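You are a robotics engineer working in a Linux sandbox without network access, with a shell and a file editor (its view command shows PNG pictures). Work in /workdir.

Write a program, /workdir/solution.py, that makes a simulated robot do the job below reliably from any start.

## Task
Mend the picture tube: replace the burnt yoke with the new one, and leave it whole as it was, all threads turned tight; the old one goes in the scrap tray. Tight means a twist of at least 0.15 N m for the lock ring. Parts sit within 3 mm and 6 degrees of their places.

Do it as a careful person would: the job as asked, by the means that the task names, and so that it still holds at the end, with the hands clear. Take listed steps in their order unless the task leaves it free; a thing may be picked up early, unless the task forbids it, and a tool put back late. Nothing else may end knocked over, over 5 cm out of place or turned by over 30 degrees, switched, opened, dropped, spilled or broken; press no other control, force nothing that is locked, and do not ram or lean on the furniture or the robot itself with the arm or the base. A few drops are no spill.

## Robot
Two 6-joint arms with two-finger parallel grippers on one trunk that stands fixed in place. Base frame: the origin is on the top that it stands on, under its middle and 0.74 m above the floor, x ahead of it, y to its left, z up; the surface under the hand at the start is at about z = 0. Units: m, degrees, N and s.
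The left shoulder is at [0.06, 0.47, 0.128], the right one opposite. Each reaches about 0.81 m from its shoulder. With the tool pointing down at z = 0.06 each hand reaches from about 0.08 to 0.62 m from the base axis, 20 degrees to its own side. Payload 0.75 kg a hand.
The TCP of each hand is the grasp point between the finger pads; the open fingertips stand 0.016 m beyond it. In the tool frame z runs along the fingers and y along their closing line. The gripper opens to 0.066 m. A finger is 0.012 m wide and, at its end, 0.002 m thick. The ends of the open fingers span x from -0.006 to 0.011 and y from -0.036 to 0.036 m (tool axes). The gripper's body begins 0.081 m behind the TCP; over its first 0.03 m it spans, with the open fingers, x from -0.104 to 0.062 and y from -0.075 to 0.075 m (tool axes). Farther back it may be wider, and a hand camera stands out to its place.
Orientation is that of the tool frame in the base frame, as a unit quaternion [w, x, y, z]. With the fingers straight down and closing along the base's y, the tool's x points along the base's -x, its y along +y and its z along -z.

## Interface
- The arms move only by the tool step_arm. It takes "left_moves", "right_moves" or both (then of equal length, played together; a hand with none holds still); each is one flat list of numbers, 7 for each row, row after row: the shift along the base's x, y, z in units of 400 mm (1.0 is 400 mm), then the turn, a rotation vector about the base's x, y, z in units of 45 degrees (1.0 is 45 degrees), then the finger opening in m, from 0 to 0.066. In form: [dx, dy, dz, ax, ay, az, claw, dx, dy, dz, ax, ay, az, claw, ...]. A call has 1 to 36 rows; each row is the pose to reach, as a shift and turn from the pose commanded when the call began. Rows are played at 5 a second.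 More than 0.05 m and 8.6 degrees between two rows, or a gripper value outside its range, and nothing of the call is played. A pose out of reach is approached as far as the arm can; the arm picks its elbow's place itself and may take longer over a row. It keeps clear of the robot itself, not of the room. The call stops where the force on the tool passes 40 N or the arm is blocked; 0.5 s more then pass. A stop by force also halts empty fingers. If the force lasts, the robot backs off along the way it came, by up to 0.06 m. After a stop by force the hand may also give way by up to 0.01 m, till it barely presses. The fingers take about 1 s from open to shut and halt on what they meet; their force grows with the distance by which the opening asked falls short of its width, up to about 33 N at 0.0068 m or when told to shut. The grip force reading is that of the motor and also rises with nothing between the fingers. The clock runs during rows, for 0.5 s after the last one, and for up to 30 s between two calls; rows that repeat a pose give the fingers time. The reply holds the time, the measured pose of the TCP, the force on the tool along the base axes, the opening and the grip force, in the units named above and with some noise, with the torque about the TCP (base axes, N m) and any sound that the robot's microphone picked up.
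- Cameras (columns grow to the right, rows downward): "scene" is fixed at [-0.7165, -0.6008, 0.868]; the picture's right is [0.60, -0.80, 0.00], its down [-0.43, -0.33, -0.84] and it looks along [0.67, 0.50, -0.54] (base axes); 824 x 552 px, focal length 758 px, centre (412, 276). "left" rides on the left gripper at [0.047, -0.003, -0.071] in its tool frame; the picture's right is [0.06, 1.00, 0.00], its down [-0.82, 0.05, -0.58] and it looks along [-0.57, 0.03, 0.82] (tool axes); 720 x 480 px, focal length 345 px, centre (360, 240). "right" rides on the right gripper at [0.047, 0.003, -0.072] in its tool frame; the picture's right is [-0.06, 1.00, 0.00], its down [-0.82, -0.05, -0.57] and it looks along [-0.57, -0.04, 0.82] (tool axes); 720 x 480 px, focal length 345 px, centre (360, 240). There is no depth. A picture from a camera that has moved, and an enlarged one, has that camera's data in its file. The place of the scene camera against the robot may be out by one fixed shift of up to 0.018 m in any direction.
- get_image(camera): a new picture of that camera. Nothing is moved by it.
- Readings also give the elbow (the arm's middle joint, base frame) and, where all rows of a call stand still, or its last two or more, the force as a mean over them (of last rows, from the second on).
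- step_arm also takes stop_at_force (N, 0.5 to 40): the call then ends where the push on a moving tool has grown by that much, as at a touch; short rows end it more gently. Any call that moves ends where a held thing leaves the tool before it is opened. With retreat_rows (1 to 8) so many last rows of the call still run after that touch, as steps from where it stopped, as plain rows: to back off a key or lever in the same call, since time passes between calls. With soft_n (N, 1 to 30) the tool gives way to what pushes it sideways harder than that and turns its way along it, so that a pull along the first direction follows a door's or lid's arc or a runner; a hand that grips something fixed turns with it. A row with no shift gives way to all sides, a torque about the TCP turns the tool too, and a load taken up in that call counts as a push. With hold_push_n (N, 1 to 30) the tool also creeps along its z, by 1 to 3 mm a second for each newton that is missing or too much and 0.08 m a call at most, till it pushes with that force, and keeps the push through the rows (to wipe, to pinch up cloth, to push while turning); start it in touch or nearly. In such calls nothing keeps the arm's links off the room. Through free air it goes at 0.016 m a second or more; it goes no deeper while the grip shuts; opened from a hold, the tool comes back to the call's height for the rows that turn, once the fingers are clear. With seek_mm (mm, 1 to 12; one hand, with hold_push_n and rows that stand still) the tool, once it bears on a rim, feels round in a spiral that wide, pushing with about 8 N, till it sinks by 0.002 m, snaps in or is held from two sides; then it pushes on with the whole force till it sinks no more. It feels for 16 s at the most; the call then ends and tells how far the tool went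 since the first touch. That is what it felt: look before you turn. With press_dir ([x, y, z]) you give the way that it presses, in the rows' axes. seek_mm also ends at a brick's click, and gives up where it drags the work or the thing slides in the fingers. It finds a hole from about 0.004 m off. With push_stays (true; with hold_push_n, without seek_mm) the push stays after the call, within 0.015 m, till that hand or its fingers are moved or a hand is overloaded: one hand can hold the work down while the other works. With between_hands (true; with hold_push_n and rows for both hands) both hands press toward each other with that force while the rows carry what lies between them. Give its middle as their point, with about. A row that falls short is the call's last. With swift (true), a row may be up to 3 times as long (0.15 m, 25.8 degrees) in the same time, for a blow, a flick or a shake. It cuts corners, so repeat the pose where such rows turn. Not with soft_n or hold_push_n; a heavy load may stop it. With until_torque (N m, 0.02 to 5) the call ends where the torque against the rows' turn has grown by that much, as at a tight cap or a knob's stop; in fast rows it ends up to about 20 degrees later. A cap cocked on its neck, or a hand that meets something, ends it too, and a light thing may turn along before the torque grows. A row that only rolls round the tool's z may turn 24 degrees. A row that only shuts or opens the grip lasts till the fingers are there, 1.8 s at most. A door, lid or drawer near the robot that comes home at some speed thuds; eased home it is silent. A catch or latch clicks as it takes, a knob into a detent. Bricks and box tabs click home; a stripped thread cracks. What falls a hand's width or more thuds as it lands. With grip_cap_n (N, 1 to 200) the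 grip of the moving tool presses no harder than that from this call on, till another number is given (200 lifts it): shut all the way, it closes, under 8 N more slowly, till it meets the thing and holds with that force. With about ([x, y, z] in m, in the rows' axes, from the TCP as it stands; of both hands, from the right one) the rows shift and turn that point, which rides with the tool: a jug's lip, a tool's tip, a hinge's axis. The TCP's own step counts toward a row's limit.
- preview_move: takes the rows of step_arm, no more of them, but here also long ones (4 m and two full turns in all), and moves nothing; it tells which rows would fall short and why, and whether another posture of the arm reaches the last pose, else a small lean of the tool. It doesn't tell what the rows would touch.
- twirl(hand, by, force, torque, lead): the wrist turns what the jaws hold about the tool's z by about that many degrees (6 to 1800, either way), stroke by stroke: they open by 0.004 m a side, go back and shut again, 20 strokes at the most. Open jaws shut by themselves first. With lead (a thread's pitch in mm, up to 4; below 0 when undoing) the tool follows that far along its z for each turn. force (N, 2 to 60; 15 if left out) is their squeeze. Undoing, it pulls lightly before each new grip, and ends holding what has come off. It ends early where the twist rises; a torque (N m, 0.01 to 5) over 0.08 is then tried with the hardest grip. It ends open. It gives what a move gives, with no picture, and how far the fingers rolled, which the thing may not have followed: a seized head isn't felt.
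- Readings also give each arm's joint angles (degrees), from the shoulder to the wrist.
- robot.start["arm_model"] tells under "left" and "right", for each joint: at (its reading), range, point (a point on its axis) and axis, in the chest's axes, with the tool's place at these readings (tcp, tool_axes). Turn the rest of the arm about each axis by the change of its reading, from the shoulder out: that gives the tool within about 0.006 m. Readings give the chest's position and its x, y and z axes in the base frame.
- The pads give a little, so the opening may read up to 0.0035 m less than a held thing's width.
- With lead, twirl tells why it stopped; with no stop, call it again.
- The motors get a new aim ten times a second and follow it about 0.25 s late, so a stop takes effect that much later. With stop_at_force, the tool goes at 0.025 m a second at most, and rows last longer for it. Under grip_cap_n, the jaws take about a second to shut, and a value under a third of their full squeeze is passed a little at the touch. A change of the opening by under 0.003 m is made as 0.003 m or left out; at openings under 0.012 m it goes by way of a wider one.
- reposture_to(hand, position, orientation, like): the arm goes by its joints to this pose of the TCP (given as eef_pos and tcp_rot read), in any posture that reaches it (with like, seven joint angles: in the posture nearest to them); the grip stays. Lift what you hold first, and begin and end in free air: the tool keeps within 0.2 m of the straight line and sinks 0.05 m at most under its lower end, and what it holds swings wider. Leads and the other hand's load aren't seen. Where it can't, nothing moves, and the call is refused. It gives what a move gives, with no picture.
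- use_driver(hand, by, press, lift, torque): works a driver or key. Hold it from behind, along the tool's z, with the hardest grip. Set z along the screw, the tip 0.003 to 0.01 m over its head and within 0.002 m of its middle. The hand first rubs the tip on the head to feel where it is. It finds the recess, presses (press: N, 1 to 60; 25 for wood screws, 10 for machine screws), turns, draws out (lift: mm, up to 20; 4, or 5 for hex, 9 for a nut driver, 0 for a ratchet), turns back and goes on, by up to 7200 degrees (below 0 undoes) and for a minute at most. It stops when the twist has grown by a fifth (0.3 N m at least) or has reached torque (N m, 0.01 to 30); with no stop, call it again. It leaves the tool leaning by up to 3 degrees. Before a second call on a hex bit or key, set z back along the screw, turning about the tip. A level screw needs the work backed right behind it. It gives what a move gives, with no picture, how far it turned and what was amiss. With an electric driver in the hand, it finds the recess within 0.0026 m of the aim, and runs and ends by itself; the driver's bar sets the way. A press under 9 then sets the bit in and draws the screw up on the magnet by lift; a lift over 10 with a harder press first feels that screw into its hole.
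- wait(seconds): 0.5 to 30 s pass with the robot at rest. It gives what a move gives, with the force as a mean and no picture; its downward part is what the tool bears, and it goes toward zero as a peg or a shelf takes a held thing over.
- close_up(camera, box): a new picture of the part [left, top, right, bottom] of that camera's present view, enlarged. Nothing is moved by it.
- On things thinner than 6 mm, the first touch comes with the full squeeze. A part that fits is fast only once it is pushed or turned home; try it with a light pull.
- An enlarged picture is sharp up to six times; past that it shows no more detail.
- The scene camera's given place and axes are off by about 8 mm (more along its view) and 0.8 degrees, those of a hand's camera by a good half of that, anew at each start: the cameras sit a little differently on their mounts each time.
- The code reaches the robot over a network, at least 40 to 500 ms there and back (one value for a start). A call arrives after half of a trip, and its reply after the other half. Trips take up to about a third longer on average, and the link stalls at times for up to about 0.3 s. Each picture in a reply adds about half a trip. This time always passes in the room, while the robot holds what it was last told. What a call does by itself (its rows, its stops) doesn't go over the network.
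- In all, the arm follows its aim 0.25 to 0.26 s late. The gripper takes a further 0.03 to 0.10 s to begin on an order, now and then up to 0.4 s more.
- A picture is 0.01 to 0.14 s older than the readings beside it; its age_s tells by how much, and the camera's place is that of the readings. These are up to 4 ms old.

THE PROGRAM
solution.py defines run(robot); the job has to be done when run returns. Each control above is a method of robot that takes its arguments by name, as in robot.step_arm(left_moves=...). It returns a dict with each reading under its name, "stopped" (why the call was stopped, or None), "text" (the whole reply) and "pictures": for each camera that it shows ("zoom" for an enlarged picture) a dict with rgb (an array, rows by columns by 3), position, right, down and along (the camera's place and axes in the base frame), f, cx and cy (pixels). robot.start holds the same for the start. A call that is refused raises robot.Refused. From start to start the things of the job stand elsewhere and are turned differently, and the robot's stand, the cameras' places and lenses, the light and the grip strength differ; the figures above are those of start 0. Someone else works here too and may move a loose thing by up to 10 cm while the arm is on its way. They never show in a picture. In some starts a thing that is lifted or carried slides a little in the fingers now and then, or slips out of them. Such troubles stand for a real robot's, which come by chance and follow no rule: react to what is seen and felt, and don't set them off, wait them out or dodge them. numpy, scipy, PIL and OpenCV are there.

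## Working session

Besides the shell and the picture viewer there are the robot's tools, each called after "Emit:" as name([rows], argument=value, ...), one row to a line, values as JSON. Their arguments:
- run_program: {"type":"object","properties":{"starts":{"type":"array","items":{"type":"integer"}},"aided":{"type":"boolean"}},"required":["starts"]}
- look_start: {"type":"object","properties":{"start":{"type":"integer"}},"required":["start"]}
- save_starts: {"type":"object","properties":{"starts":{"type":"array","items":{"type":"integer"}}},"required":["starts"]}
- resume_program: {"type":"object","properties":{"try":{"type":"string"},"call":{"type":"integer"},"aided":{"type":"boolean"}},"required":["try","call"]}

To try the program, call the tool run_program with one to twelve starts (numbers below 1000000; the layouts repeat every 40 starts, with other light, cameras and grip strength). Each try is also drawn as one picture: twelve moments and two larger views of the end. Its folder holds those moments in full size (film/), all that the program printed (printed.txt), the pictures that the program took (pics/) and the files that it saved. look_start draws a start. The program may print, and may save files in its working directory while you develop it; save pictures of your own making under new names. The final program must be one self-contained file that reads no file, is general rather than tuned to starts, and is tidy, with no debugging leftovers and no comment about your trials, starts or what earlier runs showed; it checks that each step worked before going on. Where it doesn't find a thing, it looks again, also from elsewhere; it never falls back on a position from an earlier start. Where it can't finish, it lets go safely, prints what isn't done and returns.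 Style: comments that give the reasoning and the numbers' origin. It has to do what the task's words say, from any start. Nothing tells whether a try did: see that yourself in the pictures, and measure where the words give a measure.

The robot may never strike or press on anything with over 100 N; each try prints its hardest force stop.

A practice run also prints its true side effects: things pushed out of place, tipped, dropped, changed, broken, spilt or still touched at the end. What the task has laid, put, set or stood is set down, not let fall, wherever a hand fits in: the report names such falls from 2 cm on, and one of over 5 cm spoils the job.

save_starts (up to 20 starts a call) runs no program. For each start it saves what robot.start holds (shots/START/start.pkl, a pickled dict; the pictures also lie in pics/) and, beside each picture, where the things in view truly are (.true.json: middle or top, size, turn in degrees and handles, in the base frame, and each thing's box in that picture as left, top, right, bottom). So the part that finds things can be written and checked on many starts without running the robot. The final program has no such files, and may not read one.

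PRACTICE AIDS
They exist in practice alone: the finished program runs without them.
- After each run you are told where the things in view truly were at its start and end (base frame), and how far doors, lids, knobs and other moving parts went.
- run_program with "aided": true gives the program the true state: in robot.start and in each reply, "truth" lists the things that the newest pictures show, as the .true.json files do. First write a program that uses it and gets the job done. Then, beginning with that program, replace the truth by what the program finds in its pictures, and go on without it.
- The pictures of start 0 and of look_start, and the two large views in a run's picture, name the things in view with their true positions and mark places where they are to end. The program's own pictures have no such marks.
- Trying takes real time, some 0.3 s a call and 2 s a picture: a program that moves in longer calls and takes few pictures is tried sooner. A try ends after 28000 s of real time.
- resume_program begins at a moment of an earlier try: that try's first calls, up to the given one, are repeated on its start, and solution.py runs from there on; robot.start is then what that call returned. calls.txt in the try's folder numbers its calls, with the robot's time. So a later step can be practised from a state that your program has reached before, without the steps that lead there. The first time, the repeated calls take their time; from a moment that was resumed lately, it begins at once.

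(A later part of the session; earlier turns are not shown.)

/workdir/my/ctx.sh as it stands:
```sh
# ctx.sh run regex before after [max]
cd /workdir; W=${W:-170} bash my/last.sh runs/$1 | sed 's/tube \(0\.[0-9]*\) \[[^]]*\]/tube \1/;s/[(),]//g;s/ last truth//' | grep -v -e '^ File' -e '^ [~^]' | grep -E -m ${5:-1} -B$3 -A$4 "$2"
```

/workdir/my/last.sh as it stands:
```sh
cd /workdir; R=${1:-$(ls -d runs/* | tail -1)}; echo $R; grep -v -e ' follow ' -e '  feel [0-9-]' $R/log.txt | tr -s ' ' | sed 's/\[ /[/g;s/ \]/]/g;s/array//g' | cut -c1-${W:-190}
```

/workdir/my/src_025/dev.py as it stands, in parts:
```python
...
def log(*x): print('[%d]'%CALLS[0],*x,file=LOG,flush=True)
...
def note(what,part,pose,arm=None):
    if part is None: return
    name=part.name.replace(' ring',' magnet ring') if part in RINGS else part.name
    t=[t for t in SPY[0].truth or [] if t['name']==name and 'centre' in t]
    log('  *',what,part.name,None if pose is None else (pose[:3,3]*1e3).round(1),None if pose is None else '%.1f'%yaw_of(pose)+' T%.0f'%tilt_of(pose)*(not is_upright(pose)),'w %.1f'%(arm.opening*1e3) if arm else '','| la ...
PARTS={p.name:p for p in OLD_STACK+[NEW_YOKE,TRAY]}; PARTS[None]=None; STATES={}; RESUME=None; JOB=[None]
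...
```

```bash
cd /workdir && bash my/last.sh runs/025_start4 | tr -s ' ' | sed 's/[(),]//g;s/ last truth//;s/tube \(0\.[0-9]*\) \[[^]]*\]/tube \1/' | awk '/DROP lock/{p=1} p' | grep -v -e twists -e stroke -e settle | cut -c1-140 | head -95
```

```text
[399] !!! DROP lock ring dist 105 foot 126
[400] >> step_arm heard: thud | None
[400] !!! dropped
[400] * mishap lock ring None None w 65.8 | [0.061 -0.128] 0.0 141.0 0
[405] === track lock ring
[407] * tracked lock ring [58.8 -124.6 0.] -1.3 w 65.8 | [0.061 -0.128] 0.0 141.0 0
[407] === on lock ring right
[407] grip lock ring cost 4.51 w 28.5 heading 104
[409] loose lock ring '0.88' [46 60] [0.7 0.1 0.2 0.1 0.  -6.4]
[412] loose lock ring '0.97' [66 60] [0.3 0.2 -0.4 0.2 -0.  -0.8]
[417] >> step_arm stops so far: 1 the hardest at 49 N | stopped in row 3 right hand: the force on the tool passed its limit at 49 N the read
[417] !!! the right arm was stopped stopped in row 3 right hand: the force on the tool passed its limit at 49 N the readings are from after 
[417] * mishap lock ring None None w 65.7 | [0.061 -0.128] 0.0 141.0 0
[418] >> wait stops so far: 1 the hardest at 49 N | None
[419] >> step_arm stops so far: 1 the hardest at 49 N | None
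[420] >> step_arm stops so far: 1 the hardest at 49 N | None
[421] >> reposture_to stops so far: 1 the hardest at 49 N | None
[422] >> step_arm stops so far: 1 the hardest at 49 N | None
[423] >> step_arm stops so far: 1 the hardest at 49 N | None
[423] === track lock ring
[424] >> step_arm stops so far: 1 the hardest at 49 N | None
[425] * tracked lock ring [58.3 -124.1 -0.] -2.7 w 65.8 | [0.061 -0.128] 0.0 141.0 0
[425] === on lock ring right
[425] grip lock ring cost 4.51 w 28.5 heading 72
[426] >> step_arm stops so far: 1 the hardest at 49 N | None
[427] loose lock ring '0.95' [54 60] [1.3 -0.4 0.1 0.1 -0.1 -5.]
[428] >> step_arm stops so far: 1 the hardest at 49 N | None
[429] >> step_arm stops so far: 1 the hardest at 49 N | None
[430] loose lock ring '0.98' [67 60] [-0.1 -0.1 -0.2 0.2 -0.1 -0.7]
[431] >> step_arm stops so far: 1 the hardest at 49 N | None
[432] >> step_arm stops so far: 2 the hardest at 49 N | stopped in row 3 right hand: the force on the tool passed its limit at 43 N the read
[432] !!! the right arm was stopped stopped in row 3 right hand: the force on the tool passed its limit at 43 N the readings are from after 
[432] * mishap lock ring None None w 65.9 | [0.061 -0.128] 0.0 141.0 0
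[433] >> wait stops so far: 2 the hardest at 49 N | None
[434] >> step_arm stops so far: 2 the hardest at 49 N | None
[435] >> step_arm stops so far: 2 the hardest at 49 N | None
[436] >> reposture_to stops so far: 2 the hardest at 49 N | None
[437] >> step_arm stops so far: 2 the hardest at 49 N | None
[438] >> step_arm stops so far: 2 the hardest at 49 N | None
[438] === track lock ring
[439] >> step_arm stops so far: 2 the hardest at 49 N | None
[440] * tracked lock ring [58.4 -124.1 -0.1] -2.2 w 65.8 | [0.061 -0.128] 0.0 141.0 0
[440] === on lock ring right
[440] grip lock ring cost 4.53 w 28.5 heading 43
[441] >> step_arm stops so far: 2 the hardest at 49 N | None
[442] loose lock ring '0.95' [54 60] [0.9 -0.4 0.1 0.1 -0.1 -5.5]
[443] >> step_arm stops so far: 2 the hardest at 49 N | None
[444] >> step_arm stops so far: 2 the hardest at 49 N | None
[445] loose lock ring '1.00' [72 60] [0.5 -0.1 -0.1 0.1 -0.2 -0.5]
[446] >> step_arm stops so far: 2 the hardest at 49 N | None
[447] >> step_arm stops so far: 2 the hardest at 49 N | None
[448] >> step_arm stops so far: 2 the hardest at 49 N | None
[449] >> step_arm stops so far: 2 the hardest at 49 N | None
[450] >> step_arm stops so far: 2 the hardest at 49 N | None
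[451] >> step_arm stops so far: 2 the hardest at 49 N | None
[451] * gripped lock ring [59.8 -124.5 -0.1] -8.2 w 33.7 | [0.06 -0.127] 0.0 141.0 0
[452] >> step_arm stops so far: 2 the hardest at 49 N | None
[453] load lock ring 0.97 [53 57] [53 60] [0.1 -0. 0.2 0.2 -0.3 -0.] 
[454] >> step_arm stops so far: 2 the hardest at 49 N | None
[455] load lock ring 0.98 [51 60] [53 60] [0. 0. 0. 0.1 0. 0.] 
[455] tube 0.92 [1. -1.2 0.9 0.1 0.2 0.]
[456] >> step_arm stops so far: 2 the hardest at 49 N | None
[457] >> step_arm stops so far: 2 the hardest at 49 N | None
[457] * over neck lock ring [166.8 -94.4 187.8] -89.0 T0 w 33.7 | [0.169 -0.1] 0.187 60.0 0
[458] >> step_arm stops so far: 2 the hardest at 49 N | None
[459] >> step_arm stops so far: 2 the hardest at 49 N | None
[460] >> step_arm stops so far: 2 the hardest at 49 N | None
[461] >> step_arm stops so far: 2 the hardest at 49 N | None
[462] >> step_arm stops so far: 2 the hardest at 49 N | None
[463] >> step_arm stops so far: 2 the hardest at 49 N | None
[463] feel ends 0.2 [-0.1 -0.4 0.1 0.1 0.2] F [0.7 0.5 3.]
[464] >> step_arm stops so far: 2 the hardest at 49 N | None
[464] feel ends -0.6 [-0.3 0.2 -0. 0.2 0.2] F [0.9 1. 2.5]
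[465] >> step_arm stops so far: 2 the hardest at 49 N | None
[465] feel ends 4.6 [-0.3 0.6 0.1 0.1 0.3] F [0.4 0.2 14.]
[466] >> step_arm stops so far: 2 the hardest at 49 N | None
[467] >> step_arm stops so far: 2 the hardest at 49 N | None
[467] * fitted lock ring [167.3 -94. 152.1] -88.9 w 65.8 | [0.17 -0.1] 0.157 60.0 0
[468] >> step_arm stops so far: 2 the hardest at 49 N | None
[469] tube 0.87 [0.3 -1. 0.2 0.1 0. -0.]
[469] top lock ring '1.00' [60 0] [-0.1 0.2 4.6 0.  0.  -0.5]
[469] lock ring felt 158.6 seen 157.6
[470] >> step_arm stops so far: 2 the hardest at 49 N | None
[471] >> step_arm stops so far: 2 the hardest at 49 N | None
[472] >> step_arm stops so far: 2 the hardest at 49 N | None
[473] >> step_arm stops so far: 2 the hardest at 49 N | None
[474] >> step_arm stops so far: 2 the hardest at 49 N | None
[474] * gripped lock ring [167.5 -95.1 154.3] -89.4 w 33.7 | [0.17 -0.1] 0.157 60.0 0
[475] >> step_arm stops so far: 2 the hardest at 49 N | None
[476] >> step_arm stops so far: 2 the hardest at 49 N | None
[477] >> step_arm stops so far: 2 the hardest at 49 N | None
[478] >> step_arm stops so far: 2 the hardest at 49 N | None
[479] >> step_arm stops so far: 2 the hardest at 49 N | None
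[480] >> step_arm stops so far: 2 the hardest at 49 N | None
[481] >> step_arm stops so far: 2 the hardest at 49 N | None
```

```bash
cd /workdir && grep -E '^\[(51[0-4])\]' runs/025_start8/log.txt | tr -s ' ' | cut -c1-200; grep -E '^ *(51[1-3])\b' runs/025_start8/calls.txt | cut -c1-200; for s in 1 7; do bash my/ctx.sh 025_start$s 'upside down' 7 42 | grep -v -e settle -e '  File' | cut -c1-140; done
```

```text
[510] follow 63 [-1 1 1 -1 -1 -1] miss [-0.04 -0.08 0.17 0.18 0.07 -0.19] lag [ 0. -0.04 -0.25 -0.13 0.02 0.11] F [-0.4 0.2 0.2]
[511] lying lock ring 0.52 0.29 [ 0 24 22] [ 0 2 17] tilt 89 [ 167. -503. 23.]
[511] patch 0.73 0.38 [ 0. 55. 4.]
[513] >> step_arm stops so far: 1, the hardest at 40 N | stopped in row 21 (right hand): the force on the tool passed its limit at 40 N (the readings are from after the stop); the commanded pose is no
[513] !!! the right arm was stopped (stopped in row 21 (right hand): the force on the tool passed its limit at 40 N (the readings are from after the stop); the commanded pose is now the measured one)
[513] * mishap lock ring None None w 65.7 | last truth [-0.622, -0.422] -0.74 175.0 180
[514] >> wait stops so far: 1, the hardest at 40 N | None
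511 1215.1 s get_image
512 1227.6 s step_arm
513 1232.6 s step_arm
[463] feel ends -0.5 [0.3 0.3 0.1 0. -0.] F [0.1 1.4 3.2]
[464] feel ends -0.3 [0.2 0.3 -0. 0. 0.1] F [0.3 1.1 2.]
[466] feel ends -0.0 [0.1 0.7 0.3 -0.1 0.1] F [0.2 1.7 2.9]
[468] * fitted lock ring [172.1 -100.4 152.8] -89.8 w 65.8 | [0.17 -0.1] 0.153 -30.0 180
[470] tube 0.90 [0.3 -0.5 0.5 0.1 0.1 -0.4]
[470] top lock ring '0.98' [57 1] [-0.4 -0.1 0.8 -0.  -0.  0.5]
[470] lock ring felt 154.0 seen 153.8
[470] !!! the lock ring is upside down
[470] * mishap lock ring None None w 65.8 | [0.17 -0.1] 0.153 -30.0 180
[475] === track lock ring
[477] tube 0.90 [0.1 0.7 -1.1 -0. 0.1 0.5]
[477] top lock ring '0.95' [56 13] [-0.4 -0.8 1.5 0.  -0.  0.]
[477] * tracked lock ring None None w 65.8 | [0.17 -0.1] 0.153 -30.0 180
[477] === off lock ring right
[477] grip lock ring cost 0.00 w 28.5 heading 75
[479] tube 0.89 [-0.4 -0.2 0. 0.1 0.2 0.]
[479] top lock ring '0.94' [55 7] [-0.3 -0.6 0.7 -0.  -0.  -0.1]
[484] * gripped lock ring [172.1 -100.4 154.3] -89.8 w 33.8 | [0.169 -0.1] 0.153 -30.0 180
[487] stroke [-0.4 -0.3 157.2 -0.2 -0.3 -60.7] F [-0.4 -4.5 -0.6] M [-0.04 -0.03 0.02]
[488] pull 3 [0. 0. 2.9 -0.1 0.1 0.4] F [0.5 -0.4 -3.3] w 33.8
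[492] feel ends -0.2 [-0.4 0.4 -0. -0. -0.1] F [-1.2 -0.2 -3.7]
[492] spot [352.0 -412.0 0.01]
[495] load lock ring 0.88 [0 51 28] [0 51 39] [0. 1.7 -0.2 0. -0. -0.] 
[499] feel ends 0.7 [0.1 0.1 -0.2 0.2 0.1] F [0.6 -0.2 3.4]
[503] feel ends 7.4 [0.2 -0.9 -0.4 0.1 0.1] F [0.4 -2.1 10.5]
[506] * set down lock ring [351.9 -411.2 19.9] -75.0 T135 w 65.8 | [0.351 -0.401] 0.0 140.0 180
[506] === track lock ring
[508] * tracked lock ring [351.4 -401.6 12.2] 0.0 T180 w 65.8 | [0.351 -0.401] 0.0 140.0 180
[508] === on lock ring right
[508] grip lock ring cost 3.15 w 27.5 heading -47 LEAN 45 tilt 180
[510] lying lock ring 0.69 [0 26 50] [-0.1 -0. -2.2 0.4 0.5 0.2]
[513] lying lock ring 0.87 [0 49 60] [-0.3 -0.1 0.3 0.9 1.2 -0.3]
[516] * gripped lock ring [351. -401.7 10.3] 101.5 T178 w 33.4 | [0.35 -0.401] 0.0 139.0 180
[517] spot [354.0 -414.0 0.0]
[519] load lock ring 0.80 [0 41 47] [0 50 60] [-0.2 0.1 -0.1 -0.2 -0. 0.] 
[523] feel ends 0.3 [0.3 0.2 -0. 0.2 0.] F [1.6 -0.6 2.7]
[528] feel ends 4.6 [0.5 -0.7 -0.4 0.1 -0.3] F [-10. 0.8 12.4]
[531] * set down lock ring [353. -413. 14.9] 60.5 T97 w 65.9 | [0.347 -0.412] -0.004 -164.0 90
[531] === track lock ring
[545] patch 0.75 0.75 [-4. 7. 4.]
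[550] lying lock ring 0.70 0.32 [0 23 22] [0 17 8] tilt 32 [-58. 15. 16.]
[550] patch 0.63 0.48 [98. -550. 4.]
[557] lying lock ring 0.38 0.48 [0 18 15] [0 9 15] tilt 86 [125. -564. 21.]
[557] patch 0.59 0.44 [669. -582. 4.]
[561] lying lock ring 0.85 0.55 [0 27 24] [0 18 12] tilt 35 [668. -566. 17.]
[573] patch 0.85 0.85 [352. -414. 4.]
[579] lying lock ring 0.92 0.77 [0 49 46] [0 40 39] tilt 91 [348. -411. 16.]
[454] feel ends -0.4 [-0.3 0.6 -0. -0.3 0.1] F [1.3 2.5 3.]
[455] feel ends -1.1 [-0.1 -0. -0.3 -0.1 0.1] F [1.2 1.4 2.4]
[457] feel ends 0.3 [0.1 0.4 -0. -0.3 0.1] F [1.1 0.1 2.2]
[459] * fitted lock ring [161.7 -95.6 152.6] -89.3 w 65.8 | [0.17 -0.1] 0.153 59.0 180
[461] tube 0.89 [0.1 -0.4 -0.3 0. -0.1 -0.2]
[461] top lock ring '0.99' [60 6] [-0.5 -0.1 0.9 -0.  0.  -1.1]
[461] lock ring felt 154.3 seen 153.9
[461] !!! the lock ring is upside down
[461] * mishap lock ring None None w 65.8 | [0.17 -0.1] 0.153 59.0 180
[466] === track lock ring
[468] tube 0.88 [-0.1 0.7 -0.3 0.1 -0.1 0.3]
[468] top lock ring '0.97' [60 3] [-0.4 -0.6 1.2 -0.  -0.  -1.2]
[468] * tracked lock ring None None w 65.8 | [0.17 -0.1] 0.153 59.0 180
[468] === off lock ring right
[468] grip lock ring cost 0.00 w 28.5 heading 76
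[470] tube 0.86 [-0. -0.1 -0.2 0. 0. 0.1]
[470] top lock ring '0.97' [60 2] [-0.4 -0.6 1.3 -0.  0.  -1.2]
[476] * gripped lock ring [161.8 -95.4 153.8] -90.3 w 33.8 | [0.171 -0.1] 0.153 59.0 180
[479] stroke [-0.5 0.2 156.6 -0.2 -0.3 -62.1] F [-1. -5.5 -1.7] M [-0.01 0.05 -0.04]
[480] pull 3 [0.1 -0.4 2.2 -0.2 0. 0.8] F [0.4 -1.9 -4.6] w 33.8
[481] pull 6 [-0.3 -0.5 3.5 -0.2 0.1 -0.2] F [1.4 -1.3 -4.9] w 33.8
[485] feel ends -2.8 [0.2 -0.4 -0.1 0.2 -0.1] F [-2. -2.7 -3.7]
[485] spot [280.0 -596.0 0.02]
[489] load lock ring 0.86 [0 49 28] [0 52 38] [0.1 -1.1 -0.6 -0.1 -0.1 -0.] 
[493] feel ends -0.4 [-0.3 0.4 0.2 0.2 0.2] F [1.3 -0.2 2.8]
[496] feel ends 7.6 [0.4 1.1 0.3 -0.2 -0.] F [-2.5 -0.3 10.2]
[499] * set down lock ring [279.5 -596.9 20.1] 104.7 T135 w 66.0 | [0.278 -0.614] 0.0 48.0 180
[499] === track lock ring
[501] * tracked lock ring [278.3 -611.6 12.1] 0.0 T180 w 66.0 | [0.278 -0.614] 0.0 48.0 180
[501] === on lock ring right
[501] grip lock ring cost 3.13 w 27.5 heading -17 LEAN -38 tilt 180
[503] lying lock ring 0.82 [0 42 39] [-1. -0.4 -1.1 0.3 0.4 -0.5]
[506] lying lock ring 1.00 [0 74 46] [0.5 -0.3 0.7 -0.6 0.2 -4.8]
[510] * gripped lock ring [277.9 -612.3 11.7] -124.5 T179 w 33.7 | [0.278 -0.614] 0.0 47.0 180
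[511] spot [280.0 -594.0 0.02]
[513] load lock ring 0.92 [0 51 41] [0 53 47] [-0. 0.2 0.2 0. -0.1 -0.] 
[518] feel ends 0.7 [0.6 0.2 -0.1 0.2 0.1] F [1.5 0.1 2.9]
[522] feel ends 7.8 [-1.3 0.9 0.2 0.2 -0.3] F [-1.2 6.8 17.2]
[525] * set down lock ring [281.4 -594.9 18.1] 75.4 T97 w 66.0 | [0.285 -0.602] -0.004 0.0 90
[525] === track lock ring
[539] patch 0.65 0.65 [16. -768. 4.]
[545] lying lock ring 0.36 0.39 [0 14 6] [0 10 18] tilt 89 [-11. -758. 22.]
[545] patch 0.63 0.58 [439. -754. 4.]
[549] lying lock ring 0.63 0.26 [0 16 32] [0 14 7] tilt 37 [474. -733. 21.]
[549] patch 0.66 0.51 [25. -551. 4.]
[555] lying lock ring 0.62 0.56 [0 34 14] [0 15 10] tilt 76 [77. -532. 23.]
[555] * tracked lock ring [75.2 -526.2 21.6] 14.3 T76 w 66.0 | [0.285 -0.602] -0.004 0.0 90
```

```bash
cd /workdir && sed -i 's/grep -v -e . follow . /grep -v -e "stops so far.*None$" -e " follow " /' my/last.sh; bash my/last.sh runs/025_start4 | tr -s ' ' | sed 's/[(),]//g;s/ last truth//;s/tube \(0\.[0-9]*\) \[[^]]*\]/tube \1/' | awk '/DROP neck/{p=1} p' | grep -v -e settle -e spot -e 'set down' -e mishap -e loose | cut -c1-130 > /tmp/x.txt; head -42 /tmp/x.txt; echo ...; grep -e 'over neck' -e gripped /tmp/x.txt | tail -22; tail -22 /tmp/x.txt; bash my/ctx.sh 025_start1 'does not go onto' 16 3 | cut -c1-140
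```

```text
[528] !!! DROP neck board dist 113 foot 196
[529] !!! dropped
[534] === track neck board
[538] * tracked neck board [152.7 -365.3 0.2] -107.4 w 65.8 | [0.15 -0.371] 0.0 -109.0 0
[538] === on neck board right
[538] grip neck board cost 1.69 w 40 heading 73 LEAN -12 tilt 0
[551] * gripped neck board [153.8 -365.4 0.1] -108.5 w 44.8 | [0.151 -0.371] 0.0 -109.0 0
[554] load neck board 0.91 [0 94 37 67] [0 94 44 79] [-2.2 0.9 -1.7 3.8 9.6 0.2] SLID
[558] feel ends -0.3 [0.5 -0.2 0.5 -0.2 -1.8] F [0.2 1.2 3.]
[561] feel ends 7.4 [-1.3 -0.3 0.4 0. -1.6] F [-1.5 -2.6 17.3]
[564] === track neck board
[566] * tracked neck board [197.4 -279.2 0.3] -11.7 w 65.8 | [0.196 -0.286] 0.0 -14.0 0
[566] === on neck board right
[566] grip neck board cost 0.01 w 22 heading 78
[581] * gripped neck board [198.8 -279.4 0.2] -12.9 w 26.7 | [0.195 -0.286] 0.0 -14.0 0
[583] load neck board 0.88 [0 58 60 27] [0 58 60 46] [0.2 -0.1 -0.6 0. -0.3 0.] 
[585] load neck board 0.94 [0 56 60 37] [0 57 60 46] [-0.1 0. 0.3 -0.2 0. -0.3] 
[585] tube 0.87 [0.3 -0.5 0.5 0. -0. 0.2]
[592] * over neck neck board [175.9 -93.1 192.1] -89.0 T2 w 26.7 | [0.178 -0.099] 0.192 -90.0 2
[595] feel ends 16.0 [-1.4 -3.6 -1.1 0.4 0.3] F [1.8 6.9 2.]
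[595] !!! the neck board does not go onto the neck
[600] load neck board 0.85 [0 57 58 24] [0 57 60 46] [0. 0.2 -0.1 0.2 0. 0.2] 
[605] feel ends -0.2 [0.4 0.9 0.2 0. 0.] F [0.7 0. 3.]
[610] feel ends 7.9 [-1.3 -1.1 -0.7 0.4 -0.6] F [-3.6 -5.7 13.3]
[614] === on neck board right
[614] grip neck board cost 0.06 w 22 heading 105
[623] * gripped neck board [208.6 -265.2 0.1] 15.4 w 26.7 | [0.206 -0.272] 0.0 15.0 0
[625] load neck board 0.86 [0 57 58 25] [0 57 60 45] [0.1 0.4 -0.1 0.4 0. 0.5] 
[627] load neck board 0.86 [0 55 60 23] [0 56 60 45] [-0.2 0.1 0.2 0. 0.2 -0.1] 
[627] tube 0.95 [0.6 -0.2 0.9 0.1 0. 0.1]
[634] * over neck neck board [168.3 -91.3 193.1] -89.9 T1 w 26.7 | [0.17 -0.097] 0.193 -91.0 1
[645] feel ends 16.1 [-0.9 -2.2 -0.9 0.1 0.1] F [-0.6 -2. 1.1]
[645] !!! the neck board does not go onto the neck
[650] load neck board 0.87 [0 57 59 25] [0 57 60 45] [0. 0.2 -0.2 0.2 0. 0.1] 
[655] feel ends 0.9 [0.6 0.4 -0. -0. -0.1] F [0.1 0.6 3.4]
[660] feel ends 7.8 [-1.6 -1.6 -0.7 0.3 -1.4] F [-2.4 -4.1 10.]
[664] === on neck board right
[664] grip neck board cost 0.15 w 22 heading -73
[682] * gripped neck board [215.6 -255.1 -0.4] 16.6 w 26.9 | [0.208 -0.263] 0.0 15.0 0
[684] load neck board 0.69 [0 72 31 5] [0 72 33 51] [0.7 0.1 -0.3 0.3 0. -0.5] 
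[687] load neck board 0.83 [0 70 33 26] [0 72 33 50] [-0. 0. 0.2 -0. -0.2 -0.2] 
[687] tube 0.99 [-0.4 0.4 0.9 0.1 -0. 0.1]
...
[634] * over neck neck board [168.3 -91.3 193.1] -89.9 T1 w 26.7 | [0.17 -0.097] 0.193 -91.0 1
[682] * gripped neck board [215.6 -255.1 -0.4] 16.6 w 26.9 | [0.208 -0.263] 0.0 15.0 0
[694] * over neck neck board [170.2 -91.7 191.6] -89.9 T2 w 26.9 | [0.174 -0.098] 0.191 -91.0 2
[730] * gripped neck board [205.6 -267.2 0.] -179.5 w 26.7 | [0.204 -0.274] 0.0 179.0 0
[741] * over neck neck board [173.3 -93.9 191.3] -90.2 T1 w 26.7 | [0.177 -0.1] 0.192 -91.0 2
[772] * gripped neck board [208.7 -276.8 0.] -155.9 w 26.7 | [0.207 -0.283] 0.0 -157.0 0
[783] * over neck neck board [167. -94.9 189.4] -89.1 T0 w 26.7 | [0.17 -0.1] 0.19 -90.0 1
[819] * gripped neck board [209.5 -268.8 0.1] -164.1 w 26.7 | [0.207 -0.275] 0.0 -165.0 0
[830] * over neck neck board [167.7 -93. 190.9] -88.6 T1 w 26.7 | [0.171 -0.099] 0.191 -90.0 1
[864] * gripped neck board [214.2 -264.6 0.1] -167.2 w 26.7 | [0.212 -0.271] 0.0 -168.0 0
[875] * over neck neck board [168.3 -96.2 183.8] -88.6 T2 w 26.7 | [0.171 -0.101] 0.184 -90.0 2
[910] * gripped neck board [214. -260.2 0.1] -172.6 w 26.7 | [0.216 -0.265] 0.0 -173.0 0
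[921] * over neck neck board [166.5 -93.9 191.] -88.8 w 26.7 | [0.169 -0.099] 0.192 -90.0 0
[960] * gripped neck board [211.7 -260.8 -0.1] 16.0 w 26.7 | [0.211 -0.266] 0.0 15.0 0
[972] * over neck neck board [167.6 -91.2 188.7] -88.3 T1 w 26.7 | [0.171 -0.097] 0.189 -89.0 1
[1004] * gripped neck board [210.8 -263.7 -0.1] -171.3 w 26.7 | [0.209 -0.271] 0.0 -172.0 0
[1015] * over neck neck board [168.5 -93.2 187.8] -88.7 T0 w 26.7 | [0.171 -0.099] 0.188 -90.0 1
[1048] * gripped neck board [210. -267.5 0.2] -162.6 w 26.7 | [0.208 -0.274] 0.0 -164.0 0
[1059] * over neck neck board [167.4 -94.1 189.] -88.7 T0 w 26.7 | [0.17 -0.099] 0.19 -90.0 0
[1096] * gripped neck board [210.2 -267.4 -0.1] -163.2 w 26.7 | [0.208 -0.274] 0.0 -164.0 0
[1107] * over neck neck board [166.8 -93.2 192.] -88.7 T1 w 26.7 | [0.17 -0.099] 0.192 -90.0 1
[1134] * gripped burnt yoke [117. 74.2 0.4] 14.9 w 41.0 | [0.124 0.071] 0.0 14.0 0
[1087] grip neck board cost 0.06 w 22 heading 107
[1096] * gripped neck board [210.2 -267.4 -0.1] -163.2 w 26.7 | [0.208 -0.274] 0.0 -164.0 0
[1098] load neck board 0.82 [0 67 32 20] [0 67 32 47] [-0. 0.3 -0.1 -0.1 -0.1 -0.1] 
[1100] load neck board 0.81 [0 63 32 24] [0 67 33 47] [0.1 0. -0. -0. -0.4 -0.2] 
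[1100] tube 0.98 [-0.3 -0.1 0.9 0.1 0. 0.1]
[1107] * over neck neck board [166.8 -93.2 192.] -88.7 T1 w 26.7 | [0.17 -0.099] 0.192 -90.0 1
[1111] feel ends 0.4 [0. -0.5 0.3 -0.4 0.1] F [-1.8 -0.2 0.2]
[1117] feel ends 4.6 [0.1 -0.5 -0.5 -0.1 0.1] F [-5. -10.8 13.2]
[1118] push 3 [-0.1 -0. -0. 0. -0.2 0.2] F [-4.3 -7.4 11.3] w 26.7
[1119] push 5 [0.3 -0. -0.2 0.1 0.6 -0.4] F [-5.1 -2.4 17.8] w 26.7
[1120] push 7 [0.1 -0.1 -0.5 0.1 0.1 -0.4] F [-3. -4.7 24.] w 26.7
[1121] push 9 [0.1 -0.2 -0.4 0.3 0.1 -0.] F [-2.7 -4.7 24.4] w 26.7
[1122] push 11 [-0.3 -0.8 -1. 0.6 0.1 0.1] F [-3.4 -5.7 26.5] w 26.7
[1124] * fitted neck board [167.8 -94.7 173.2] -89.0 w 65.8 | [0.17 -0.1] 0.174 -90.0 0
[1126] tube 0.99 [-0. 0.1 0.9 0.1 -0. 0.2]
[1126] top neck board '0.94' [0 82 27 58] [-0.4 0.1 -0.  0.1 -0.1 0.]
[1126] === on burnt yoke left
[1128] grip burnt yoke cost 0.00 w 38 heading -75
[1134] * gripped burnt yoke [117. 74.2 0.4] 14.9 w 41.0 | [0.124 0.071] 0.0 14.0 0
[1137] load burnt yoke 0.87 [47 0 22 47 55 42] [47 0 22 57 60 60] [-0.3 -0. -0.2 0.2 0.7 0.1] 
[1142] feel ends 0.3 [0.6 -0.4 0.1 0. 0.] F [-0.6 -0.1 1.1]
[1146] feel ends 8.6 [0. 0.8 0.4 -0.1 -0.3] F [-2.9 1.7 23.]
[398] * fitted blue ring [172.2 -101. 144.7] -89.8 w 65.8 | [0.17 -0.1] 0.145 -91.0 0
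[400] tube 0.92 [-0.1 0.5 0.2 0. 0.1 0.]
[400] top blue ring '0.90' [16 9 44] [0.4 0.2 0.3 -0.1 0.  -0.4]
[400] === on lock ring right
[400] grip lock ring cost 4.51 w 28.5 heading 74
[402] loose lock ring '0.72' [48 38] [-1.9 -1.4 1.4 0.  0.  -0.2]
[403] settle 1 [0.2 -0.2 -1.1 0. 0. -0.2]
[405] loose lock ring '0.64' [40 45] [-1.5 -2.1 0.  -0.1 0.1 4.2]
[407] settle 2 [-0.3 0.1 -0.8 0.1 -0. 0.2]
[408] * gripped lock ring [198.4 -218.6 1.5] 3.1 w 34.2 | [0.199 -0.216] -0.002 59.0 161
[410] load lock ring 0.51 [14 44] [53 60] [-0. -0. 0. -0. 0. 0.] 
[412] load lock ring 0.57 [19 45] [53 60] [-0.3 0.3 0.4 -0.1 0. -0.] 
[412] tube 0.94 [0.3 0. 0.8 -0.1 0.3 -0.5]
[419] settle 5 [-0.7 -0.3 0.1 -0.1 0.1 -0.3]
[419] * over neck lock ring [172.9 -100.1 188.7] -89.4 T0 w 34.2 | [0.172 -0.1] 0.185 -34.0 161
[422] feel ends 15.9 [-0.9 0.7 0. 0.3 -0.1] F [1.6 -0.9 10.]
[422] !!! the lock ring does not go onto the neck
[422] * mishap lock ring None None w 33.8 | [0.173 -0.101] 0.182 -37.0 173
[425] feel ends 0.4 [-0.1 0.5 0.1 -0.2 0.1] F [-0.6 0. -4.]
[427] spot [240.0 -280.0 0.01]
```

```bash
cd /workdir && grep -E '^\[(58[3-9]|59[0-5]|62[6-9]|63[0-9]|64[0-5])\]' runs/025_start4/log.txt | grep -v 'stops so far' | tr -s ' ' | sed 's/\[ /[/g;s/ \]/]/g' | cut -c1-170
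```

```text
[583] load neck board 0.88 [0 58 60 27] [0 58 60 46] [0.2 -0.1 -0.6 0. -0.3 0.] 
[584] follow 21 [1 1 -1 1 -1 1] miss [-0.17 -3.16 2.44 1.27 -2.07 -0.23] lag [-0.42 1.49 0.02 0.32 -0.4 -0.03] F [-0.2 -3.9 -0.2]
[585] load neck board 0.94 [0 56 60 37] [0 57 60 46] [-0.1 0. 0.3 -0.2 0. -0.3] 
[585] tube 0.87 [60 0 0 0 0 37 25 0 22 22 0 0 0 0 0 0 0 0 0 0 15 6 0 0 0 0] [0.3 -0.5 0.5 0. -0. 0.2]
[586] follow 2 [-1 -1 1 1 -1 -1] miss [-0.22 -2.89 2.34 0.76 -1.07 -0.19] lag [-0.61 -0.34 0.71 1.01 -1.54 -0.54] F [2.9 8. 2.8]
[587] follow 3 [-1 -1 1 1 -1 -1] miss [-0.21 -1.14 0.86 0.29 -0.27 -0.15] lag [-0.74 -1.93 2. 1.43 -2.13 -0.64] F [1.8 7.2 1.4]
[588] follow 2 [-1 -1 1 1 -1 -1] miss [-0.23 -0.52 0.69 0.3 -0.01 -0.27] lag [-0.85 -2.56 2. 1.59 -2.28 -0.72] F [1.4 6.6 2.7]
[589] follow 2 [-1 -1 1 1 0 -1] miss [-0.12 -0.27 0.75 0.16 0.13 -0.16] lag [-0.98 -2.84 2. 1.75 -2.29 -0.87] F [0.5 5. 0.6]
[590] follow 2 [-1 -1 1 1 1 -1] miss [0.01 -0.24 0.79 -0.06 -1.83 0.03] lag [-1.05 -2.99 2. 1.84 0.06 -0.96] F [1.1 4.9 0.2]
[591] follow 2 [0 -1 1 0 -1 0] miss [0.06 -0.17 0.78 -0.17 -0.1 -0.08] lag [-1.04 -3.12 2. 1.78 -2.29 -0.93] F [0.7 3.6 -0.2]
[592] follow 2 [0 -1 1 -1 -1 -1] miss [0.11 0.01 0.72 1.62 0.25 0.1] lag [-0.97 -3.22 2. -0.12 -2.34 -0.94] F [1.9 5.4 0.9]
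[592] settle 5 [-7.1 -1.4 -3.9 -0.5 1.8 0.]
[592] * over neck neck board [175.9 -93.1 192.1] -89.0 T2 w 26.7 | last truth [0.178, -0.099] 0.192 -90.0 2
[593] follow 3 [1 0 1 1 1 1] miss [-0.34 0.05 0.79 -0.07 -1.04 -0.33] lag [-0.51 -3.21 2. 1.81 -0.94 -0.15] F [0.3 3.2 -2.2]
[593] feel 14.9->15.4 [2.7 0.2 0.2 -0.1 -0.] F [0.3 3.2 -2.2]
[594] follow 2 [-1 0 1 -1 -1 -1] miss [0.17 -0.02 0.86 0.71 -0.4 0.07] lag [-1.04 -3.16 2. 0.77 -2.21 -0.89] F [-0.6 1.1 -0.7]
[594] feel 15.4->15.8 [-4. -0.5 -0.2 0.8 0.1] F [-0.6 1.1 -0.7]
[595] follow 2 [1 0 1 1 -1 1] miss [0. 0.04 0.73 0.09 0.42 -0.26] lag [-0.7 -3.18 2. 1.77 -2.43 -0.34] F [1.8 6.9 2.]
[595] feel 15.8->16.0 [-1.4 -3.6 -1.1 0.4 0.3] F [1.8 6.9 2.]
[595] feel ends 16.0 [-1.4 -3.6 -1.1 0.4 0.3] F [1.8 6.9 2.]
[595] !!! the neck board does not go onto the neck
[595] * mishap neck board None None w 26.7 | last truth [0.172, -0.096] 0.193 -90.0 1
[626] follow 27 [1 1 -1 1 -1 1] miss [-1.02 -3.32 2.74 -0.07 -1.98 -1.44] lag [0.2 1.56 -0.01 1.81 -0.49 0.82] F [-0.7 -6. -3.4]
[627] load neck board 0.86 [0 55 60 23] [0 56 60 45] [-0.2 0.1 0.2 0. 0.2 -0.1] 
[627] tube 0.95 [59 0 0 0 0 39 19 0 25 12 0 0 0 0 0 0 0 0 0 0 0 0 0 0 0 0] [0.6 -0.2 0.9 0.1 0. 0.1]
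[628] follow 2 [-1 -1 1 -1 -1 -1] miss [-0.9 -2.36 2.06 2.64 -0.69 -1.04] lag [-0.14 -1.01 0.9 -1.02 -1.57 0.12] F [1.2 7.7 2.3]
[629] follow 3 [-1 -1 1 1 -1 -1] miss [-0.47 -1.1 1.17 0.21 -0.45 -0.37] lag [-0.64 -2.31 2. 1.77 -1.95 -0.45] F [3.3 8.1 1.7]
[630] follow 2 [-1 -1 1 1 -1 -1] miss [-0.31 -0.54 1.17 0.12 -0.32 -0.42] lag [-0.9 -2.91 2. 1.89 -2.2 -0.65] F [2. 6.7 2.1]
[631] follow 2 [-1 -1 1 1 -1 -1] miss [-0.26 -0.27 1.15 0.02 -0.23 -0.26] lag [-1.06 -3.21 2. 1.95 -2.38 -0.89] F [1.4 6.8 2.5]
[632] follow 2 [-1 -1 1 0 -1 -1] miss [0.1 0.14 1.06 -0.26 0.34 -0.03] lag [-1.21 -3.35 2. 1.97 -2.5 -1.03] F [0.6 1.8 -0.9]
[633] follow 3 [1 1 1 -1 1 0] miss [-0.47 -1.16 1.13 1.05 -2.12 0.28] lag [-0.36 -0.26 2. 0.44 0.05 -1.05] F [0.4 0.2 1.9]
[634] follow 2 [-1 -1 1 1 -1 1] miss [0.07 -0.13 1.1 -0.24 -0.29 -0.85] lag [-1.15 -3.28 2. 1.96 -2.32 0.03] F [1.4 6.5 2.1]
[634] settle 5 [-0.5 -3. -4.9 -0.7 -0. 0.9]
[634] * over neck neck board [168.3 -91.3 193.1] -89.9 T1 w 26.7 | last truth [0.17, -0.097] 0.193 -91.0 1
[635] follow 2 [0 -1 1 -1 -1 -1] miss [0.06 0.19 0.84 0.65 0.33 0.08] lag [-1.08 -3.35 2. 0.8 -2.48 -1.04] F [2.2 7.4 2.5]
[635] feel 15.9->17.6 [-3.6 -2.8 -1.1 1. -0.] F [2.2 7.4 2.5]
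[636] follow 3 [0 1 1 1 1 1] miss [0.06 -0.6 0.61 -0.13 -0.71 -0.03] lag [-1.02 -0.9 2. 1.83 -1.11 -0.44] F [-0.6 -2.4 -1.]
[636] feel 17.6->12.7 [-0.1 -0.6 0.6 -0.3 0.1] F [-0.6 -2.4 -1.]
[637] follow 2 [0 -1 1 -1 -1 0] miss [0.01 -0.09 1.07 0.89 -0.04 -0.24] lag [-0.97 -3.25 2. 0.8 -2.3 -0.47] F [1.8 6.9 2.7]
[637] feel 12.7->13.7 [-4.1 -2.7 -0.6 1.1 0.3] F [1.8 6.9 2.7]
[638] follow 3 [0 -1 1 1 1 -1] miss [-0.07 0.07 0.9 0.17 -0.39 -0.07] lag [-0.96 -3.3 2. 1.76 -1.5 -1.] F [2.3 5.5 0.1]
[638] feel 13.7->14.9 [-0.6 -1.6 -0.5 0.3 0.] F [2.3 5.5 0.1]
[639] follow 2 [0 1 1 1 -1 0] miss [-0.04 -0.19 0.74 -0.13 -0.17 -0.05] lag [-1.02 -1.23 2. 1.85 -2.32 -1.07] F [-0.6 -2.8 -0.1]
[639] feel 14.9->13.5 [0. -2.4 -0.4 -0. 0.] F [-0.6 -2.8 -0.1]
[640] follow 2 [0 -1 1 -1 -1 0] miss [0.08 -0.06 1.04 0.64 0.01 0.06] lag [-1.06 -3.26 2. 0.8 -2.42 -1.12] F [2. 6.6 1.5]
[640] feel 13.5->14.6 [-3.7 -2.8 -0.8 0.9 0.] F [2. 6.6 1.5]
[641] follow 3 [1 0 1 1 1 0] miss [-0.3 0.15 0.83 0.24 -0.62 0.18] lag [-0.62 -3.31 2. 1.78 -1.5 -1.06] F [1.1 1.7 -1.9]
[641] feel 14.6->16.0 [1.1 -0.8 -0.3 0.3 -0.5] F [1.1 1.7 -1.9]
[642] follow 2 [-1 1 1 1 -1 1] miss [-0.06 -0.39 0.72 -0.17 -0.22 -0.3] lag [-1.11 -1.34 2. 1.91 -2.41 -0.46] F [-1.8 -7. -3.1]
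[642] feel 16.0->13.1 [0.3 -2.6 -0.2 -0.1 0.2] F [-1.8 -7. -3.1]
[643] follow 2 [0 -1 1 -1 -1 -1] miss [0.05 0.02 1.05 0.68 0.17 0.14] lag [-1.18 -3.29 2. 0.8 -2.53 -1.04] F [2.5 8.1 2.1]
[643] feel 13.1->14.8 [-3.8 -3.3 -1. 1. -0.1] F [2.5 8.1 2.1]
[644] follow 3 [0 0 1 1 1 1] miss [0.17 0.13 0.76 -0.01 -0.47 0.07] lag [-1.13 -3.27 2. 1.82 -1.5 -0.62] F [0.5 1.9 -2.1]
[644] feel 14.8->15.7 [-1.3 -0.4 -0.4 0.1 0.1] F [0.5 1.9 -2.1]
[645] follow 2 [1 1 1 0 -1 0] miss [0.11 0.11 0.69 -0.15 0.05 -0.] lag [-0.78 -1.5 2. 1.81 -2.43 -0.55] F [-0.6 -2. 1.1]
[645] feel 15.7->16.1 [-0.9 -2.2 -0.9 0.1 0.1] F [-0.6 -2. 1.1]
[645] feel ends 16.1 [-0.9 -2.2 -0.9 0.1 0.1] F [-0.6 -2. 1.1]
[645] !!! the neck board does not go onto the neck
[645] * mishap neck board None None w 26.7 | last truth [0.171, -0.098] 0.193 -90.0 1
```

```bash
cd /workdir && grep -E '^\[(53[5-9]|54[0-9]|55[0-5]|56[5-9])\]' runs/025_start4/log.txt | grep -v 'stops so far' | tr -s ' ' | sed 's/\[ /[/g;s/ \]/]/g' | cut -c1-150; python3 - <<'E'
import re,glob,numpy as np
for f in sorted(glob.glob('/workdir/runs/02[45]_*/log.txt')):
    M=[];big=[];S=[];FZ=[];last=None
    for l in open(f):
        m=re.match(r'\[(\d+)\] +follow (\d+) .*miss \[([^]]*)\].*F \[([^]]*)\]',l)
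        if m:
            x=np.abs(np.array(m[3].split(),float)).max(); last=float(m[4].split()[2])
            if int(m[2])>8: M.append(x); big+=[m[1]]*bool(x>1.5)
        m=re.match(r'\[(\d+)\] +settle (\d) ',l)
        if m: S.append(int(m[2])); FZ.append(last)
    if M: print(f[14:-8],len(M),np.percentile(M,[50,90,97]).round(2),'big',len(big),big[:8],'settle5: %d/%d'%(S.count(5),len(S)),'Fz max %.0f'%max(FZ))
E
```

```text
[535] follow 9 [-1 -1 1 1 1 1] miss [0.07 0.38 0.09 -0.09 -0.18 0.23] lag [-0.09 -1.72 0.1 0.04 0.37 -0.08] F [1.3 4.8 4.1]
[537] follow 29 [1 1 -1 -1 -1 -1] miss [0.02 -0.06 0.25 0.14 0.2 -0.39] lag [0.01 0.06 -0.96 -0.12 -0.19 0.09] F [-2. -4.2 -5.]
[538] * tracked neck board [152.7 -365.3 0.2] -107.4 w 65.8 | last truth [0.15, -0.371] 0.0 -109.0 0
[538] === on neck board right
[538] grip neck board cost 1.69 w 40 heading 73 LEAN -12 tilt 0
[540] follow 39 [1 1 1 -1 -1 1] miss [0.3 0.64 -0.4 0.1 0.04 0.12] lag [0.02 0.03 0.16 -0.04 -0.09 0.04] F [0.5 -0.9 3.5]
[541] loose neck board ('0.82', array([0, 73, 48, 31]), array([0.8, -0.4, -0.3, 0. , -0. , -1.2]))
[542] follow 2 [-1 1 1 1 -1 1] miss [-0.01 0.11 -0.04 0.17 0.02 0.15] lag [-0.05 0.38 -0.06 -0.01 -0.06 0.11] F [0.1 1.2 3.1]
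[542] settle 1 [-0.4 0.3 -0.2 -0. 0.1 -0.2]
[543] follow 6 [-1 1 1 -1 -1 1] miss [0.15 -0.12 0.65 -0.19 -0.89 -0.01] lag [-0.06 0.44 -0.08 0.01 -0.05 0.19] F [0.4 0.4 3.1]
[544] loose neck board ('0.80', array([0, 113, 41, 48]), array([0.3, 0.3, 0.2, 0. , -0.1, 0.1]))
[545] follow 2 [1 -1 1 -1 -1 -1] miss [-0.35 1.06 0.13 0.02 -0.45 -0.21] lag [0.19 -1.51 0.28 -0.09 -0.54 -0.12] F [3.2 3.3 -1.7]
[546] follow 2 [-1 1 1 0 -1 -1] miss [-0.34 1.07 0.11 0.04 -0.46 -0.14] lag [0.03 0.37 0.35 -0.07 -0.79 -0.24] F [0.7 0.7 1.3]
[547] follow 2 [-1 1 1 0 -1 -1] miss [-0.38 0.77 0.05 0.07 -0.09 -0.15] lag [-0.16 0.96 0.41 -0.03 -1.04 -0.32] F [0.1 0.6 3.8]
[548] follow 2 [-1 1 0 1 -1 -1] miss [-0.39 0.79 -0.01 0.07 -0.04 -0.17] lag [-0.37 1.39 0.46 0.09 -1.1 -0.4] F [-0.4 0.1 4.3]
[549] follow 2 [-1 1 0 1 0 -1] miss [-0.38 0.79 -0.07 0.08 0.01 -0.17] lag [-0.59 1.82 0.45 0.13 -1.14 -0.49] F [-1.1 0.1 3.6]
[550] follow 2 [-1 1 -1 1 0 -1] miss [-0.29 0.23 0.66 0.01 0.01 -0.03] lag [-0.8 2. -0.82 0.17 -1.12 -0.59] F [-2.6 -2.7 -0.2]
[550] settle 5 [-2.5 -4.6 -2.5 -0.7 0.5 -0.3]
[551] * gripped neck board [153.8 -365.4 0.1] -108.5 w 44.8 | last truth [0.151, -0.371] 0.0 -109.0 0
[552] follow 6 [0 -1 -1 1 1 -1] miss [0.2 1.25 0.83 0.01 -0.53 0.05] lag [-1.1 -0.92 -0.46 0.18 0.28 -0.61] F [2.9 1.1 -4.7]
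[552] spot [((196.0, -280.0), 0.03)]
[553] follow 26 [1 -1 1 -1 -1 1] miss [1.68 -0.69 1.24 -2.54 0.16 3.46] lag [-0. -0.23 0.44 -0.08 -1.12 0.18] F [2.7 4.7 0.7]
[554] load neck board 0.91 [0 94 37 67] [0 94 44 79] [-2.2 0.9 -1.7 3.8 9.6 0.2] SLID
[555] follow 5 [1 1 1 -1 1 1] miss [0.45 -0.81 0.33 -0.65 -0.08 1.46] lag [0.92 2. 1.12 -1.48 -0.01 2.] F [0.1 0.4 1.8]
[555] feel 48.7->34.4 [-0. 0.1 0.9 -0.8 -0.5] F [0.1 0.4 1.8]
[565] follow 35 [-1 -1 1 1 1 1] miss [-0.48 -1.35 0.8 2.17 0.34 -2.46] lag [-0.96 -0.31 1.12 -1.15 -0.17 2.] F [2.5 3.3 2.8]
[566] * tracked neck board [197.4 -279.2 0.3] -11.7 w 65.8 | last truth [0.196, -0.286] 0.0 -14.0 0
[566] === on neck board right
[566] grip neck board cost 0.01 w 22 heading 78
[567] follow 18 [1 1 1 1 -1 -1] miss [-1.87 -0.4 -0.72 0.27 0.31 -1.39] lag [1.35 2. 1.56 0.05 -1.03 0.8] F [1.5 0.6 2.8]
[568] loose neck board ('0.98', array([0, 78, 51, 57]), array([1. , -0.4, -0.2, -0. , -0.1, -1.]))
[569] follow 3 [-1 1 -1 1 -1 -1] miss [0.58 -0.68 -0.11 0.02 0.18 -0.36] lag [-1.22 1.78 0.42 0.2 -0.86 0.04] F [-3.3 -3.6 0.5]
024_start12 69 [0.29 0.74 1.15] big 1 ['228'] settle5: 0/9 Fz max 4
024_start13 64 [0.52 1.   1.44] big 1 ['576'] settle5: 9/41 Fz max 4
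024_start14 59 [0.38 0.87 1.22] big 1 ['488'] settle5: 2/36 Fz max 4
024_start15 50 [0.45 0.91 1.07] big 0 [] settle5: 0/22 Fz max 5
024_start17 52 [0.45 1.1  1.74] big 3 ['42', '465', '479'] settle5: 5/34 Fz max 5
024_start2 56 [0.5  1.37 1.55] big 5 ['62', '88', '491', '504', '528'] settle5: 8/34 Fz max 4
024_start22 58 [0.44 1.24 2.29] big 4 ['476', '479', '490', '508'] settle5: 2/35 Fz max 4
024_start27 61 [0.35 1.03 1.35] big 0 [] settle5: 3/37 Fz max 4
024_start3 101 [0.48 0.76 0.98] big 0 [] settle5: 8/29 Fz max 4
024_start36 67 [0.4  1.34 3.54] big 6 ['475', '685', '825', '828', '839', '859'] settle5: 8/66 Fz max 4
024_start7 117 [1.03 4.84 6.4 ] big 47 ['327', '338', '347', '351', '353', '358', '362', '375'] settle5: 13/26 Fz max 5
024_start9 59 [0.38 0.81 1.52] big 2 ['441', '455'] settle5: 3/34 Fz max 4
025_start0 138 [0.32 0.6  0.9 ] big 1 ['412'] settle5: 0/11 Fz max 4
025_start1 89 [0.37 0.68 0.96] big 0 [] settle5: 2/34 Fz max 4
025_start11 60 [0.39 0.82 1.38] big 2 ['186', '188'] settle5: 1/11 Fz max 4
025_start15 64 [0.52 1.05 1.74] big 3 ['406', '413', '461'] settle5: 7/38 Fz max 4
025_start22 58 [0.48 1.04 1.63] big 2 ['426', '438'] settle5: 5/26 Fz max 4
025_start3 807 [0.41 0.82 1.19] big 9 ['467', '470', '472', '474', '1350', '1361', '1363', '2177'] settle5: 4/162 Fz max 4
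025_start36 95 [0.36 0.72 1.15] big 0 [] settle5: 0/5 Fz max 3
025_start4 114 [0.72 3.31 3.88] big 40 ['553', '565', '567', '584', '598', '599', '626', '648'] settle5: 21/77 Fz max 4
025_start5 28 [0.45 0.71 0.82] big 0 [] settle5: 0/5 Fz max 3
025_start6 46 [0.36 0.63 0.77] big 0 [] settle5: 0/11 Fz max 3
025_start7 75 [0.43 0.75 1.13] big 2 ['227', '548'] settle5: 5/31 Fz max 4
025_start8 139 [0.35 0.82 1.19] big 1 ['473'] settle5: 1/28 Fz max 4
```

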